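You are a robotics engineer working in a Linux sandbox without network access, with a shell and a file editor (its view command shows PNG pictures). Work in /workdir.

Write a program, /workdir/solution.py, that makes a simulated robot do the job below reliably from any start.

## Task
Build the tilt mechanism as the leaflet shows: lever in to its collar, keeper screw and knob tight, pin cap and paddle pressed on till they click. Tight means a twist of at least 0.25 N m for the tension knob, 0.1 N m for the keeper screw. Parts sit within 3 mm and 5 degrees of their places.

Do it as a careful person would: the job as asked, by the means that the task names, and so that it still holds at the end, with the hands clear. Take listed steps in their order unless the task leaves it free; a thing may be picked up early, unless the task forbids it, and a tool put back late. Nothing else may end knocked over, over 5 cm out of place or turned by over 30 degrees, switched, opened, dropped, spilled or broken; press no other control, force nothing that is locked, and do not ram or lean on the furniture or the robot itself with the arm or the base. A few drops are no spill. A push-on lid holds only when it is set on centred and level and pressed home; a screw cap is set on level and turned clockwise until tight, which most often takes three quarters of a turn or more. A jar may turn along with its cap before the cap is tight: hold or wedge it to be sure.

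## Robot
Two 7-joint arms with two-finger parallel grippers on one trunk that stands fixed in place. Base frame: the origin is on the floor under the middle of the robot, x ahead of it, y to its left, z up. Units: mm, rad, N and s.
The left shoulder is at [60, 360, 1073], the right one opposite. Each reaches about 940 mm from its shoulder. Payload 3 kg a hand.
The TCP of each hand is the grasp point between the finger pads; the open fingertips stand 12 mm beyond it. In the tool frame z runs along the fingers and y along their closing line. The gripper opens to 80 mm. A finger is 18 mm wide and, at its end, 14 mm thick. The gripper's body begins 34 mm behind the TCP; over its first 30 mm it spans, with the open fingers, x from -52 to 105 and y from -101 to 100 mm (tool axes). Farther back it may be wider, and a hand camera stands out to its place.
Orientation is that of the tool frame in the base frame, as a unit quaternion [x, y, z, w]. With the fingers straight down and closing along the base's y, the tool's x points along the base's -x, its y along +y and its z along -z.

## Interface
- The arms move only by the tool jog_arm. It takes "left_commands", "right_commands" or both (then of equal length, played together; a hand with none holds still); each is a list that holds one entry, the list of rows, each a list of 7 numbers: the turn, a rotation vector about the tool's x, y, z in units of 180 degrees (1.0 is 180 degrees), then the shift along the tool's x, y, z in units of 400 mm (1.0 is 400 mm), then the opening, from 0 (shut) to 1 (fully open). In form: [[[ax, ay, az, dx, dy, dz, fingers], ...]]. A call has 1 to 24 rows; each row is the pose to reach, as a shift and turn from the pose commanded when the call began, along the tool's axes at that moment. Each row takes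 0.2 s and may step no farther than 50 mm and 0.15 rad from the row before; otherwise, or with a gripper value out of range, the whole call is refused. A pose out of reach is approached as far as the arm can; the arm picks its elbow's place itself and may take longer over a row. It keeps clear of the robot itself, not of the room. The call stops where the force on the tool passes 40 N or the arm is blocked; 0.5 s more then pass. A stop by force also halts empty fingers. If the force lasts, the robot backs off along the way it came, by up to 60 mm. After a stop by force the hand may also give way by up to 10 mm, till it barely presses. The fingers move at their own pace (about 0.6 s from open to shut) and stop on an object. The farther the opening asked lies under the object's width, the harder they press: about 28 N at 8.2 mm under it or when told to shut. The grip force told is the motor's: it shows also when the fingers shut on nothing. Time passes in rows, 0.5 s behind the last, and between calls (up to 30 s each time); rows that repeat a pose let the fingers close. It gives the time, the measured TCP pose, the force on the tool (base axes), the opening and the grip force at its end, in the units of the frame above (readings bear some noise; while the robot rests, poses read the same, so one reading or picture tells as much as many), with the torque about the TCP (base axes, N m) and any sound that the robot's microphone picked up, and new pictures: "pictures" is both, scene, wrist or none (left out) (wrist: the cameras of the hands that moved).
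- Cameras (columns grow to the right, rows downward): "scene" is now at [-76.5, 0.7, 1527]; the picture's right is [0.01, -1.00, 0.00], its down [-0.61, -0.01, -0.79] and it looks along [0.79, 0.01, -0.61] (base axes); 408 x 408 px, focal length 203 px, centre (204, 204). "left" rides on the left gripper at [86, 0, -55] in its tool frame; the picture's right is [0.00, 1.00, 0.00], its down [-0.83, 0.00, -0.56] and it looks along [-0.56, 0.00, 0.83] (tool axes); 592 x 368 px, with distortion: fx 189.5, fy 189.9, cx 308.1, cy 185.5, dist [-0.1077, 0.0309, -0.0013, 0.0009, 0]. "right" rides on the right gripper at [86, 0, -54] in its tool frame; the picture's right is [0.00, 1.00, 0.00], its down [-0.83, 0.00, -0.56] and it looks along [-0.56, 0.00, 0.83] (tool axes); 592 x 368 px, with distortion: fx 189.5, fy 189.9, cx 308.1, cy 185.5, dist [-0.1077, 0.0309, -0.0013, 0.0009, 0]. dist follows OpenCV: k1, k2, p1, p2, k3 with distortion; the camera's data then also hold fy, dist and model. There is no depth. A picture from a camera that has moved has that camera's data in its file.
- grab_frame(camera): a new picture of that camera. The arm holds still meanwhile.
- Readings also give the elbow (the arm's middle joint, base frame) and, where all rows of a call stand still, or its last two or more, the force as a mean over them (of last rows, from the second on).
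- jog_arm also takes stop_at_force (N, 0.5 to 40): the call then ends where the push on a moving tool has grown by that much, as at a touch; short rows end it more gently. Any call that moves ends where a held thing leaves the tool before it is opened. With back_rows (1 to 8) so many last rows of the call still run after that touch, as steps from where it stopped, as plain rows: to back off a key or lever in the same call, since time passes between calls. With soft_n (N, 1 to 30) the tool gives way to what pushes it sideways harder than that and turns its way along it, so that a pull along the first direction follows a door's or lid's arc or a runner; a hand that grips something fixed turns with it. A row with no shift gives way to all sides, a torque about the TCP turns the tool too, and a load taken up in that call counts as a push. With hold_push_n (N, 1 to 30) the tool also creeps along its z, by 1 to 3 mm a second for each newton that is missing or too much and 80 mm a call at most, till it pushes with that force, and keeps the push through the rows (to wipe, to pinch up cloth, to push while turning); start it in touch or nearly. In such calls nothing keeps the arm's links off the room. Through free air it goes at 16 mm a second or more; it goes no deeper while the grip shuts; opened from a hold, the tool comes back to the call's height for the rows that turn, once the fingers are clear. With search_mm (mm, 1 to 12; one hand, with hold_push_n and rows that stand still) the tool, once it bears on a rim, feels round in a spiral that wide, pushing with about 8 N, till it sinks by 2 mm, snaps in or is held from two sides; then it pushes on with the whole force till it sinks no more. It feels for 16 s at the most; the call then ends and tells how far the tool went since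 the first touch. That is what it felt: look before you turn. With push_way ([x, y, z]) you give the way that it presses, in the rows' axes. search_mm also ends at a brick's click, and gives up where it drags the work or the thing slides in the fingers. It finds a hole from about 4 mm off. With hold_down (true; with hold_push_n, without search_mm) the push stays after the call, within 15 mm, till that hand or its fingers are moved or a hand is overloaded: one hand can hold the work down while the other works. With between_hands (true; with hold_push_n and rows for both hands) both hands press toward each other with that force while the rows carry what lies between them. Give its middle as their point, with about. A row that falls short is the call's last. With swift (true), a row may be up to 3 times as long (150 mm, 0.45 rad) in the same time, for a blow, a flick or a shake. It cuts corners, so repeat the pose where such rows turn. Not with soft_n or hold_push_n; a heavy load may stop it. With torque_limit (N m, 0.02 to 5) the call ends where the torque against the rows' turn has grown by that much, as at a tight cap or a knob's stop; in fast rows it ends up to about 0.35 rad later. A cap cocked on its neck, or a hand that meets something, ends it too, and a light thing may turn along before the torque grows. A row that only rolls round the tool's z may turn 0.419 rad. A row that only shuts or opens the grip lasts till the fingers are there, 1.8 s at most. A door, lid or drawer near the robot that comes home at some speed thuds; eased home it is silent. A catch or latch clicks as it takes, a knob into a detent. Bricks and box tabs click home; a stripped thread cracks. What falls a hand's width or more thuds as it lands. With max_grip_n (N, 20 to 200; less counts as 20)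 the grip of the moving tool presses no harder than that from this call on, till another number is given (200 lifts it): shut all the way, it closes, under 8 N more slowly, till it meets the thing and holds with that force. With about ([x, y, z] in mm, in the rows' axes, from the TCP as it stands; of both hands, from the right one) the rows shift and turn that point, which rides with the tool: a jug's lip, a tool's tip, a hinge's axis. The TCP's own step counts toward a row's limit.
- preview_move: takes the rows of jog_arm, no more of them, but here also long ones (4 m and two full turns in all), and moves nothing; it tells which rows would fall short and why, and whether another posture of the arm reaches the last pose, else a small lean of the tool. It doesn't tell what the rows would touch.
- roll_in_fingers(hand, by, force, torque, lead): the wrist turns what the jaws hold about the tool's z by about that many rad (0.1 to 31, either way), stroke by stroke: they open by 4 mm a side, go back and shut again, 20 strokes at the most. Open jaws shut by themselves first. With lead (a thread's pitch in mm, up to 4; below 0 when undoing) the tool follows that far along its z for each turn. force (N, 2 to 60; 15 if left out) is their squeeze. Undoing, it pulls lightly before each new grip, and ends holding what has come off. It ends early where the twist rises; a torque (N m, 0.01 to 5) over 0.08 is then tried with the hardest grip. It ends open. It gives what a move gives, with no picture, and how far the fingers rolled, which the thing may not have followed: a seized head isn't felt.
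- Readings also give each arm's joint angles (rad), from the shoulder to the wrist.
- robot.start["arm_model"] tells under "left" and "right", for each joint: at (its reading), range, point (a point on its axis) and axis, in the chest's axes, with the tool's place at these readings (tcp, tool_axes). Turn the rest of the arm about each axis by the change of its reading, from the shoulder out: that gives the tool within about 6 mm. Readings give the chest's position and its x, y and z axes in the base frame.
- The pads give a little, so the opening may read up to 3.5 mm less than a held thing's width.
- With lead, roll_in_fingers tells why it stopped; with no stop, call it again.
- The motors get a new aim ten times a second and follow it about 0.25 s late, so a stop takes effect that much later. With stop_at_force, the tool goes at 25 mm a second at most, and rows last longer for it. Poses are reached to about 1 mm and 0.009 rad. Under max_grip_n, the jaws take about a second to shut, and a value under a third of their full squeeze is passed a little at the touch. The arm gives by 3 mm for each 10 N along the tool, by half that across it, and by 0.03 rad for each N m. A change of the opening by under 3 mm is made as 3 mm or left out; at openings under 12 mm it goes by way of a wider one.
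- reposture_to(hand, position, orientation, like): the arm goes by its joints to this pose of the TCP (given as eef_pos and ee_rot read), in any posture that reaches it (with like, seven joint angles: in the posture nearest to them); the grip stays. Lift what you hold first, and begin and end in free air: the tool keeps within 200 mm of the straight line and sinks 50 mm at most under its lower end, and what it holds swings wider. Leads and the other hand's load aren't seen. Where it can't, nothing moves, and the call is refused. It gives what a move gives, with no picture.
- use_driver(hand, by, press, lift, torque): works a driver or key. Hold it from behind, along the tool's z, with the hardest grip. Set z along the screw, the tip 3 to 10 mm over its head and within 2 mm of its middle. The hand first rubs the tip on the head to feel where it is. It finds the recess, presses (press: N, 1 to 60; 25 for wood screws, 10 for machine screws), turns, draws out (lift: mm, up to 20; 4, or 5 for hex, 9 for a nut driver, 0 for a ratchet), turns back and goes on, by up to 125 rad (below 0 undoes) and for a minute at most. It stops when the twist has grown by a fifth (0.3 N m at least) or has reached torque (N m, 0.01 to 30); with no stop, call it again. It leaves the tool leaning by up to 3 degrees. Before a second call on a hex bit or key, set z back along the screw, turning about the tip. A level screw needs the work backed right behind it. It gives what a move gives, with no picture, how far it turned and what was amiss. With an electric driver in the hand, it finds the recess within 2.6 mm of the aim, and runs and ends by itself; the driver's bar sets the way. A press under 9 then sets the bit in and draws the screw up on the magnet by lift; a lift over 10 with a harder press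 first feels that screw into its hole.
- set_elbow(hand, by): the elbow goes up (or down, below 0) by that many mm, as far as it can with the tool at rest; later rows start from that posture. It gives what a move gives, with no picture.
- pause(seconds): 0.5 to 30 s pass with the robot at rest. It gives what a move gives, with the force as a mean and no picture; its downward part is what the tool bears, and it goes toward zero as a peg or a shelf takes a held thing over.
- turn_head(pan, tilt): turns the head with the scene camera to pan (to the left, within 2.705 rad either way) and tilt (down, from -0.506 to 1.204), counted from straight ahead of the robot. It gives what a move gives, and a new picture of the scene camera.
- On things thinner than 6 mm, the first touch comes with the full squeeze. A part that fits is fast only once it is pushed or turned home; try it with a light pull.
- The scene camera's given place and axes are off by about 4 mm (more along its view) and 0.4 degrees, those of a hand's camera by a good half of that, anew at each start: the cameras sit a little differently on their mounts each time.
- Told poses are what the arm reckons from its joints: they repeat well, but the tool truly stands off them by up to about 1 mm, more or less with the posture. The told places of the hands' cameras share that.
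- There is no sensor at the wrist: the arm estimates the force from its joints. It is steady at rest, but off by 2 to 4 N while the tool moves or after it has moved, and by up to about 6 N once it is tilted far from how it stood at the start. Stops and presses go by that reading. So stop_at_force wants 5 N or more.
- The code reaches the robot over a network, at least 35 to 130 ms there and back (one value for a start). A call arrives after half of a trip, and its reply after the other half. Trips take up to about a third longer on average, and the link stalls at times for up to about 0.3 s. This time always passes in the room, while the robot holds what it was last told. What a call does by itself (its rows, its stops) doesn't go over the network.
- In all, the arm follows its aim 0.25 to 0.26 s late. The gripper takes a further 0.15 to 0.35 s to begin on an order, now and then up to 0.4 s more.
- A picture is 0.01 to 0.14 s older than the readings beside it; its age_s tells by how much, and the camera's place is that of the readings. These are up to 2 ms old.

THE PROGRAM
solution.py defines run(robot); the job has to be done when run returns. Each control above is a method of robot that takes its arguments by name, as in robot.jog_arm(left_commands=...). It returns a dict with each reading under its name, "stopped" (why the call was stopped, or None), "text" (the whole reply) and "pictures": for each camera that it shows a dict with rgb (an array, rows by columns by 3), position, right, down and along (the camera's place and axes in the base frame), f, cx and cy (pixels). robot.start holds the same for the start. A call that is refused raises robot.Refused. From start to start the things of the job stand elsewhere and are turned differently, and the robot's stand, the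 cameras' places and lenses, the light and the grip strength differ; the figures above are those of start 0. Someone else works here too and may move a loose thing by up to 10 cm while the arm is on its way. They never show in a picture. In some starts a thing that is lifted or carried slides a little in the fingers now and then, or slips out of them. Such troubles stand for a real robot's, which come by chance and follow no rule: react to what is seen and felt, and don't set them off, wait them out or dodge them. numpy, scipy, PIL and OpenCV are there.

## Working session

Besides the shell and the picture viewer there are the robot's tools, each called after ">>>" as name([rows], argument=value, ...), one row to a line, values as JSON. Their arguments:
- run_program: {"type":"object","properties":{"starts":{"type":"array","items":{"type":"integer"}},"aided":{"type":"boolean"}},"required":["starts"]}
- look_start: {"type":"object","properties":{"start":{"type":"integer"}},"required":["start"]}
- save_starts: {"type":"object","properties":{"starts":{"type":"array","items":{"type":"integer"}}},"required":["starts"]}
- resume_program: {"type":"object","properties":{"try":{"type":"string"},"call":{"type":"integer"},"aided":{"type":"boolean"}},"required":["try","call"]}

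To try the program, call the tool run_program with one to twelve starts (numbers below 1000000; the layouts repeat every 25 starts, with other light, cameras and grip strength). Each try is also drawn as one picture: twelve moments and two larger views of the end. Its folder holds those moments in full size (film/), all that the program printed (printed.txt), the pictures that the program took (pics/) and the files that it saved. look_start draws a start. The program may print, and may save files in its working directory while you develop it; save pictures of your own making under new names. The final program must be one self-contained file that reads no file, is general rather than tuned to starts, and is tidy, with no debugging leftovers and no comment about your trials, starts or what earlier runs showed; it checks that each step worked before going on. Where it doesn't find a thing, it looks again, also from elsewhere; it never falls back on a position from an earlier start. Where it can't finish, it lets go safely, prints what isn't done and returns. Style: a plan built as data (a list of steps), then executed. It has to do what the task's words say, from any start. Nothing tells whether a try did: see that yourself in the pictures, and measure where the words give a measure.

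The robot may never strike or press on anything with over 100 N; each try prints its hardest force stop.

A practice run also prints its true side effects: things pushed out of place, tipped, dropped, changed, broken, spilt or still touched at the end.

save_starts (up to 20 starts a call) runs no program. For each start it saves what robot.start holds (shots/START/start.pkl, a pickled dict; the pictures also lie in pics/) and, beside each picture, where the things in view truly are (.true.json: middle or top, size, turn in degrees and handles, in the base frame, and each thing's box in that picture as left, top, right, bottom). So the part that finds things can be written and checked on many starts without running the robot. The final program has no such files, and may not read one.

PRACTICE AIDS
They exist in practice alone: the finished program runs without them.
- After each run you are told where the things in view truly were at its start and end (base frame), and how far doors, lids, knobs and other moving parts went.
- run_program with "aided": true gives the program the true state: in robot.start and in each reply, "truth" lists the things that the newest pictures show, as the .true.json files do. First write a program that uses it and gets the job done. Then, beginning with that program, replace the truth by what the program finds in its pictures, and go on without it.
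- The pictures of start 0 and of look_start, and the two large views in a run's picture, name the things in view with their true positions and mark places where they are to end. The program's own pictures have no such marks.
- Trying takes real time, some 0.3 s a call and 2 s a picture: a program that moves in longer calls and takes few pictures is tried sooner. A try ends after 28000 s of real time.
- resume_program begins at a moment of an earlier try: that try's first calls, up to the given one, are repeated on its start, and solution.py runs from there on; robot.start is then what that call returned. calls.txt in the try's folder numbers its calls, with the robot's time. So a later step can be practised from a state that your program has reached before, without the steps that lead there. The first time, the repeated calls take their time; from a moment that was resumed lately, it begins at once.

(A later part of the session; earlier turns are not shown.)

```bash
cd /workdir; ls -l --time-style=full-iso runs/*/survey.pkl | awk '{print $7,$9}'; grep grip runs/*/printed.txt | grep -v pos | tr '\n' ' '
```

```text
02:46:05.561496739 runs/026_start0/survey.pkl
02:46:18.235440703 runs/026_start1/survey.pkl
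02:46:13.869497089 runs/026_start10/survey.pkl
02:46:18.697497293 runs/026_start11/survey.pkl
02:45:49.101496044 runs/026_start2/survey.pkl
02:45:51.153496131 runs/026_start3/survey.pkl
02:46:21.229497399 runs/026_start4/survey.pkl
02:46:05.749496746 runs/026_start5/survey.pkl
02:45:52.381496183 runs/026_start6/survey.pkl
02:45:50.769496115 runs/026_start7/survey.pkl
02:46:07.405496816 runs/026_start8/survey.pkl
02:46:01.337496560 runs/026_start9/survey.pkl
runs/026_start0/printed.txt:grip 22.5 runs/026_start0/printed.txt:grip 21.7 runs/026_start1/printed.txt:grip 30.5 runs/026_start1/printed.txt:grip 30.1 runs/026_start10/printed.txt:grip 22.1 runs/026_start10/printed.txt:grip 21.9 runs/026_start11/printed.txt:grip 32.2 runs/026_start11/printed.txt:grip 29.7 runs/026_start2/printed.txt:grip 18.2 runs/026_start2/printed.txt:grip 23.0 runs/026_start3/printed.txt:grip 19.8 runs/026_start3/printed.txt:grip 19.4 runs/026_start4/printed.txt:grip 21.2 runs/026_start4/printed.txt:grip 20.9 runs/026_start5/printed.txt:grip 22.5 runs/026_start5/printed.txt:grip 23.9 runs/026_start6/printed.txt:grip 18.3 runs/026_start6/printed.txt:grip 18.7 runs/026_start7/printed.txt:grip 24.1 runs/026_start7/printed.txt:grip 23.2 runs/026_start8/printed.txt:grip 24.9 runs/026_start8/printed.txt:grip 25.3 runs/026_start9/printed.txt:grip 25.6 runs/026_start9/printed.txt:grip 24.9 
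```

```bash
cd /workdir; ls; ls src dev; wc -l src/*.py dev/*.py
```

```text
__pycache__
dev
pics
runs
shots
solution.py
src
start0
tmp
dev:
build.sh
camlib.py
exp1.py
exp10.py
exp11.py
exp12.py
exp2.py
exp3.py
exp4.py
exp5.py
exp6.py
exp7.py
exp8.py
exp9.py
explib.py
fitlib.py
kin.py
lab.py
m_fing.py
m_parts.py
m_plate.py
mont.py
off.py
offshot.py
sr.py
sr2.py
t1.py
t2.py
table.py
view.py

src:
a_geometry.py
b_models.py
c_camera.py
d_hand.py
e_bench.py
   212 src/a_geometry.py
   119 src/b_models.py
   170 src/c_camera.py
   173 src/d_hand.py
   105 src/e_bench.py
    32 dev/camlib.py
    26 dev/exp1.py
    22 dev/exp10.py
    59 dev/exp11.py
    10 dev/exp12.py
    35 dev/exp2.py
    37 dev/exp3.py
    17 dev/exp4.py
    25 dev/exp5.py
    26 dev/exp6.py
    11 dev/exp7.py
    17 dev/exp8.py
    30 dev/exp9.py
    37 dev/explib.py
   113 dev/fitlib.py
    50 dev/kin.py
   129 dev/lab.py
    44 dev/m_fing.py
    57 dev/m_parts.py
    33 dev/m_plate.py
    16 dev/mont.py
    67 dev/off.py
    28 dev/offshot.py
    58 dev/sr.py
     5 dev/sr2.py
     8 dev/t1.py
    24 dev/t2.py
    10 dev/table.py
    33 dev/view.py
  1838 total
```

```bash
cd /workdir; cat src/a_geometry.py src/b_models.py
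```

```text
"""Builds the chair tilt mechanism of the leaflet with two arms and their hand cameras.

Every part has a small solid model. The models are found in the pictures by their edges, they tell the
planner where a hand has room, and they give each part's seat on the plate. The job itself is the list
PLAN at the end of this file. Lengths are in mm, angles in degrees unless named otherwise; poses are 4 x 4.
"""
import copy
from dataclasses import dataclass, field

import cv2
import numpy as np
from scipy.spatial.transform import Rotation


class Trouble(Exception):
    """Something did not go as planned; the step may be tried again."""


# ---------------------------------------------------------------- poses

X, Y, Z = np.eye(3)


def norm(v):
    return np.linalg.norm(v, axis=-1)


def unit(v):
    v = np.asarray(v, float)
    return v / np.maximum(norm(v), 1e-9)[..., None]


def shift(*v):
    pose = np.eye(4)
    pose[:3, 3] = np.ravel(v)
    return pose


def turn(axis, degrees):
    pose = np.eye(4)
    pose[:3, :3] = cv2.Rodrigues(unit(axis) * np.radians(degrees))[0]
    return pose


def twist(v):
    """The pose that shifts by v[:3] and turns by the rotation vector v[3:]."""
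    return shift(v[:3]) @ turn(v[3:], norm(v[3:]))


def inv(pose):
    out = np.eye(4)
    out[:3, :3] = pose[:3, :3].T
    out[:3, 3] = -pose[:3, 3] @ pose[:3, :3]
    return out


def apply(pose, points):
    return np.asarray(points, float) @ pose[:3, :3].T + pose[:3, 3]


def rotvec(pose):
    return Rotation.from_matrix(pose[..., :3, :3]).as_rotvec(degrees=True)


def heading(pose):
    return np.degrees(np.arctan2(pose[1, 0], pose[0, 0]))


def angle(a, b):
    return np.degrees(np.arccos(np.clip((unit(a) * unit(b)).sum(-1), -1, 1)))


def swing(a, b):
    """The least turn that takes direction a to direction b."""
    axis = np.cross(a, b)
    return turn(axis if norm(axis) > 1e-9 else frame(a)[:3, 0], angle(a, b))


def frame(z, origin=(0, 0, 0)):
    """A pose whose z axis is the given direction and whose y axis is level."""
    z = unit(z)
    y = unit(np.cross(Z, z)) if abs(z[2]) < 0.9999 else Y
    pose = shift(origin)
    pose[:3, :3] = np.column_stack([np.cross(y, z), y, z])
    return pose


def about(pose, point, rotation):
    return shift(point) @ rotation @ shift(-np.asarray(point)) @ pose


def blend(a, b, share):
    v = rotvec(inv(a) @ b)
    pose = a @ turn(v, norm(v) * share)
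    pose[:3, 3] = a[:3, 3] + share * (b[:3, 3] - a[:3, 3])
    return pose


DOWN = turn(Y, 180)


# ---------------------------------------------------------------- solid models

class Shape:
    """A union of convex solids, with the edges that a camera can see and a cloud of surface points."""

    def __init__(self, step=3.0):
        self.step = step
        self.solids, self.rods = [], []
        self.points = self.tangents = self.cloud = self.corners = np.zeros((0, 3))

    def _edge(self, points, tangents):
        self.points = np.vstack([self.points, points])
        self.tangents = np.vstack([self.tangents, np.broadcast_to(tangents, np.shape(points))])
        return self

    def line(self, a, b):
        a, b = np.array(a, float), np.array(b, float)
        n = int(norm(b - a) / self.step + 0.4)
        return self._edge(a + (b - a) * ((np.arange(n) + 0.5) / max(n, 1))[:, None], unit(b - a))

    def loop(self, corners):
        for i in range(len(corners)):
            self.line(corners[i - 1], corners[i])
        return self

    def ring(self, centre, axis, radius):
        u, v = frame(axis)[:3, :2].T
        n = max(12, int(2 * np.pi * radius / self.step) // 4 * 4)
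        t = np.arange(n)[:, None] * 2 * np.pi / n
        return self._edge(centre + radius * (u * np.cos(t) + v * np.sin(t)), v * np.cos(t) - u * np.sin(t))

    def _solid(self, low, high, normals):
        """Adds the convex solid between two matching outlines."""
        corners = np.vstack([low, high])
        self.solids.append((normals, (corners @ normals.T).max(0)))
        self.corners = np.vstack([self.corners, corners])
        spans = lambda a, b, gap: np.linspace(a, b, int(np.max(norm(b - a)) / gap) + 2)
        rims = [np.vstack([spans(c[i - 1], c[i], 4)[1:] for i in range(len(c))]) for c in (low, high)]
        if len(rims[0]) != len(rims[1]):
            rims = [low, high]
        caps = [spans(r[::2], r.mean(0) + 0 * r[::2], 8).reshape(-1, 3) for r in rims]
        walls = [spans(low, high, 4).reshape(-1, 3), spans(rims[0][::2], rims[1][::2], 8).reshape(-1, 3)]
        cloud = np.vstack([self.cloud, *rims, *walls, *caps])
        self.cloud = cloud[np.sort(np.unique(np.round(cloud / 3), axis=0, return_index=True)[1])]

    def prism(self, outline, low, high, axes=(0, 1, 2), edges=True):
        basis = np.eye(3)[list(axes)]
        a, b = (np.c_[np.array(outline, float), np.full(len(outline), h)] @ basis for h in (low, high))
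        sides = unit(np.cross(np.roll(a, -1, 0) - a, basis[2]))
        sides *= np.sign(((a - a.mean(0)) * sides).sum(1))[:, None]
        self._solid(a, b, np.vstack([sides, basis[2], -basis[2]]))
        if edges:
            self.loop(a).loop(b)
            for p, q in zip(a, b):
                self.line(p, q)
        return self

    def box(self, x, y, z, edges=True):
        return self.prism([(x[0], y[0]), (x[1], y[0]), (x[1], y[1]), (x[0], y[1])], *z, edges=edges)

    def rod(self, low, high, radius, top=None, at=(0, 0), rims=(True, True), edges=True):
        """A cylinder or cone along z."""
        top = radius if top is None else top
        a, b = np.array([*at, low], float), np.array([*at, high], float)
        t = np.arange(16)[:, None] * np.pi / 8
        out = X * np.cos(t) + Y * np.sin(t)
        sides = unit(np.c_[out[:, :2], np.full(16, (radius - top) / (high - low))])
        self._solid(a + out * radius, b + out * top, np.vstack([sides, Z, -Z]))
        if edges:
            self.rods.append((a, b, radius, top))
            for wanted, centre, r in zip(rims, (a, b), (radius, top)):
                if wanted:
                    self.ring(centre, Z, r)
        return self

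    def turned(self, *profile):
        """A solid of revolution about z through the given (height, radius) pairs."""
        profile = [(profile[0][0], 0), *profile, (profile[-1][0], 0)]
        for before, (z0, r0), (z1, r1), after in zip(profile, profile[1:], profile[2:], profile[3:]):
            if z1 > z0:
                self.rod(z0, z1, r0, r1, rims=(before[0] == z0 and before[1] < r0, after[0] == z1 and after[1] < r1))
        return self

    def edges(self, eye):
        """The edge points and their tangents that are seen from eye."""
        points, tangents = [self.points], [self.tangents]
        for a, b, r0, r1 in self.rods:
            n = int((b[2] - a[2]) / self.step + 0.4)
            toward = (eye - a) * (1, 1, 0)
            c = min(r0 / max(norm(toward), 1e-6), 1)
            share = ((np.arange(n) + 0.5) / max(n, 1))[:, None]
            for side in (1, -1):
                out = unit(toward) * c + side * np.cross(Z, unit(toward)) * np.sqrt(1 - c * c)
                points.append(a + (b - a) * share + out * (r0 + (r1 - r0) * share))
                tangents.append(np.tile(unit(b - a + out * (r1 - r0)), (n, 1)))
        points, tangents = np.vstack(points), np.vstack(tangents)
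        seen = ~self.hides(points, eye, -0.2)
        return points[seen], tangents[seen]

    def hides(self, points, eye, grow):
        hidden = np.zeros(len(points), bool)
        for normals, offsets in self.solids:
            rate = (eye - points) @ normals.T
            t = (offsets + grow - points @ normals.T) / np.where(np.abs(rate) < 1e-9, 1e-9, rate)
            enter = np.where(rate <= -1e-9, t, 0).max(1)
            hidden |= np.maximum(enter, 0) < np.minimum(np.where(rate > -1e-9, t, 1).min(1), 1)
        return hidden

    def distance(self, points):
        """A lower bound of each point's distance from the shape, negative inside."""
        return np.min([(normals @ points.T - offsets[:, None]).max(0) for normals, offsets in self.solids], 0)


def plate_shape():
    """x runs toward the stud, y to the side of the pin's head, z up from the foot."""
    s = Shape(4).box((-125, 125), (-88, 88), (0, 18)).box((-112.5, 112.5), (-58.4, 45.1), (18, 20.8), edges=False)
    half = [(83.7, 45.1), (83.7, 80.3), (112.5, 80.3), (112.5, -80.3), (83.7, -80.3), (83.7, -58.4)]
    s.loop([(x, y, 20.5) for x, y in half + [(-x, y) for x, y in half[::-1]]])
    for side in (1, -1):
        s.prism([(-98.2, 20.5), (39.7, 20.5), (39.7, 32), (21.7, 65), (-62.5, 65), (-98.2, 28)],
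                *sorted((30.2 * side, 33 * side)), axes=(0, 2, 1))
        for y in (30.2 * side, 33 * side):
            s.ring((PIVOT[0], y, PIVOT[1]), Y, 4.6).ring((LEVER_HOLE[0], y, LEVER_HOLE[1]), Y, 4.3)
        s.ring((98.4, 67.2 * side, 23), Z, 6.6).ring((-98.4, 67.2 * side, 23), Z, 6.6)
    s.rod(20.5, 31.3, 3.1, at=(PEG, 0)).rod(20.5, 82, 3.8, at=(STUD, 0))
    for y in ((-57.6, -54.2), (-36.8, -33.3)):
        s.box((-87.3, -63.4), y, (55.7, 58))
    return s.box((-87.3, -63.4), (-57.6, -33.3), (20.5, 55.7)).ring((*SCREW_HOLE, 55.7), Z, 2.7)


def housing_shape():
    s = Shape(3).box((-75, 8.4), (-28.8, 28.8), (0, 50.7)).box((8.4, 74.8), (-24.4, 24.4), (0, 3.6))
    s.rod(50.7, 77.2, 19.5, at=(SOCKET, 0)).ring((SOCKET, 0, 77.2), Z, 15.2).ring((51.2, 0, 5.5), Z, 10.3)
    for y in (-28.8, 28.8):
        s.ring((-9.4, y, 22.3), Y, 4.3).ring((-61.5, y, 31), Y, 4.3)
    return s


def keeper_shape():
    s = Shape(2).box((-26.2, -0.9), (-7.6, 7.6), (18, 40.3)).box((-0.9, 25.9), (-7.6, 7.6), (18, 20.5))
    s.box((-26.2, -18.5), (-7.6, 7.6), (0, 18)).box((-9.2, -0.9), (-7.6, 7.6), (0, 18))
    return s.ring((15.9, 0, 20.5), Z, 3)


def paddle_shape():
    outline = [(-9, 24), (9, 24), (21.3, 41), (21.3, 70.5), (15, 77), (-15, 77), (-21.3, 70.5), (-21.3, 41)]
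    return Shape(3).prism(outline, -7.7, 7.7, axes=(1, 2, 0)).rod(0, 24, 7.5)


def gripper_shape(opening):
    """In the tool's frame; all but the fingers is drawn a little too large."""
    s = Shape().prism([(-21, -32), (21, -32), (34, -72), (34, -122), (-34, -122), (-34, -72)], -106, 106, (0, 2, 1), False)
    for side in (1, -1):
        y = lambda d: side * (opening / 2 + d)
        s.box((-9.2, 9.2), sorted((y(0), y(14))), (-5, 12.4), False)
        s.prism([(y(8), -5), (y(14), -5), (y(26), -24), (y(26), -34), (y(10), -34)], -10.5, 10.5, (1, 2, 0), False)
    s.box((-55, -25), (-27, 27), (-86, -34), False).box((20, 78), (-83, -20), (-150, -103), False)
    s.prism([(73, -56), (93, -42), (117, -66), (100, -86), (30, -104), (30, -83)], -22, 22, (0, 2, 1), False)
    return s.rod(-290, -100, 50, edges=False)


def board_shape():
    """The parts board with its cradles; z is 0 on its top."""
    s = Shape(10).loop([(-175, -450, 0), (175, -450, 0), (175, 450, 0), (-175, 450, 0)])
    for x, half, places, top in ((-134, 10, (295, 340), 15), (-139, 10, (-110, -265), 15),
                                 (-78, 21, (-155,), 30), (-78, 31, (-243, -310), 30)):
        for y in places:
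            s.box((x - half, x + half), (y - 6, y + 6), (0, top), False)
    return s.box((-155, -125), (-395, -365), (0, 16), False).rod(0, 7, 10, at=(-5, 325), edges=False)


def surroundings_shape():
    """The room that the leaflet and the cloth take up behind the board."""
    s = Shape().prism([(190, -9), (400, -9), (400, 300), (365, 300)], -230, 230, (0, 2, 1), False)
    return s.box((60, 300), (480, 700), (-9, 80), False)


def pad_marks(opening):
    """The edges between the dark pads and the fingers, as the hand's own camera sees them."""
    s = Shape(1.5)
    for side in (1, -1):
        inner, outer = side * (opening / 2 + 2), side * (opening / 2 + 9)
        s.line((9.6, inner, 8), (9.6, outer, 8)).line((9.6, outer, 7), (9.6, outer, -4.8))
        s.line((8.6, outer, -5.85), (-8.6, outer, -5.85)).line((-9.6, outer - side, -5.85), (-9.6, inner + side, -5.85))
    return s


# Places on the plate and in the housing.
PEG, STUD, SOCKET = -20.3, 66.3, -35.5
PIVOT, LEVER_HOLE, SCREW_HOLE = (5.8, 43), (-46.2, 52), (-75.3, -45.5)

# Round parts have their z along their axis and their origin at the end that goes in first.
SHAPES = {
    "board": board_shape(),
    "surroundings": surroundings_shape(),
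    "plate": plate_shape(),
    "stop": Shape(2).rod(0, 14, 11).ring((0, 0, 14), Z, 4.3),
    "housing": housing_shape(),
    "pin": Shape(2).turned((0, 2.3), (4, 3.9), (78, 3.9), (78, 7.9), (91.5, 7.9)),
    "cap": Shape(1.5).turned((0, 8.4), (15.2, 8.4), (16.7, 7)),
    "spring": Shape(2.5).rod(0, 39.2, 17).ring((0, 0, 39.2), Z, 13.1),
    "sleeve": Shape(3).rod(0, 37, 23).ring((0, 0, 37), Z, 18.5),
    "washer": Shape(2).rod(0, 4.8, 17.1).ring((0, 0, 4.8), Z, 5.3),
    "knob": Shape(3).turned((0, 16), (4, 16), (4, 24.3), (9, 26.7), (37, 26.7), (42, 24.3)),
    "lever": Shape(3).turned((0, 2.4), (5, 3.8), (74, 3.8), (74, 8.7), (77.3, 8.7), (77.3, 3.8), (220, 3.8)),
    "keeper": keeper_shape(),
    "screw": Shape(1).turned((0, 2.35), (11.7, 2.35), (11.7, 4.8), (14.5, 4.8), (15.6, 3.7)),
    "paddle": paddle_shape(),
    "gas lift": Shape(4).turned((0, 12), (25, 13.9), (85, 13.9), (85, 24.4), (200, 24.4)),
    "screwdriver": Shape(3).turned((0, 1.2), (4, 2.3), (101, 2.3), (101, 10.3), (105, 12.7), (124, 12.5), (150, 16),
                                   (194, 16.8), (203, 10)).ring((0, 0, 124), Z, 12.6).ring((0, 0, 190), Z, 16.8),
}

SEATS = {
    "stop": shift(PEG, 0, 21),
    "housing": shift(14.8, 0, 21),
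    "pin": frame(Y, (PIVOT[0], -45, PIVOT[1])),
    "cap": frame(-Y, (PIVOT[0], -33.3, PIVOT[1])),
    "spring": shift(STUD, 0, 25),
    "sleeve": shift(STUD, 0, 25),
    "washer": shift(STUD, 0, 65),
    "knob": shift(STUD, 0, 70),
    "lever": frame(-Y, (LEVER_HOLE[0], 41, LEVER_HOLE[1])),
    "keeper": shift(SCREW_HOLE[0] + 15.9, SCREW_HOLE[1], 37.7) @ turn(Z, 180),
    "screw": shift(*SCREW_HOLE, 46.5),
    "paddle": frame(-Y, (LEVER_HOLE[0], -160, LEVER_HOLE[1])),
    "gas lift": shift(14.8 + SOCKET, 0, 72),
}

BOARD, TABLE = 749.0, 740.0
```

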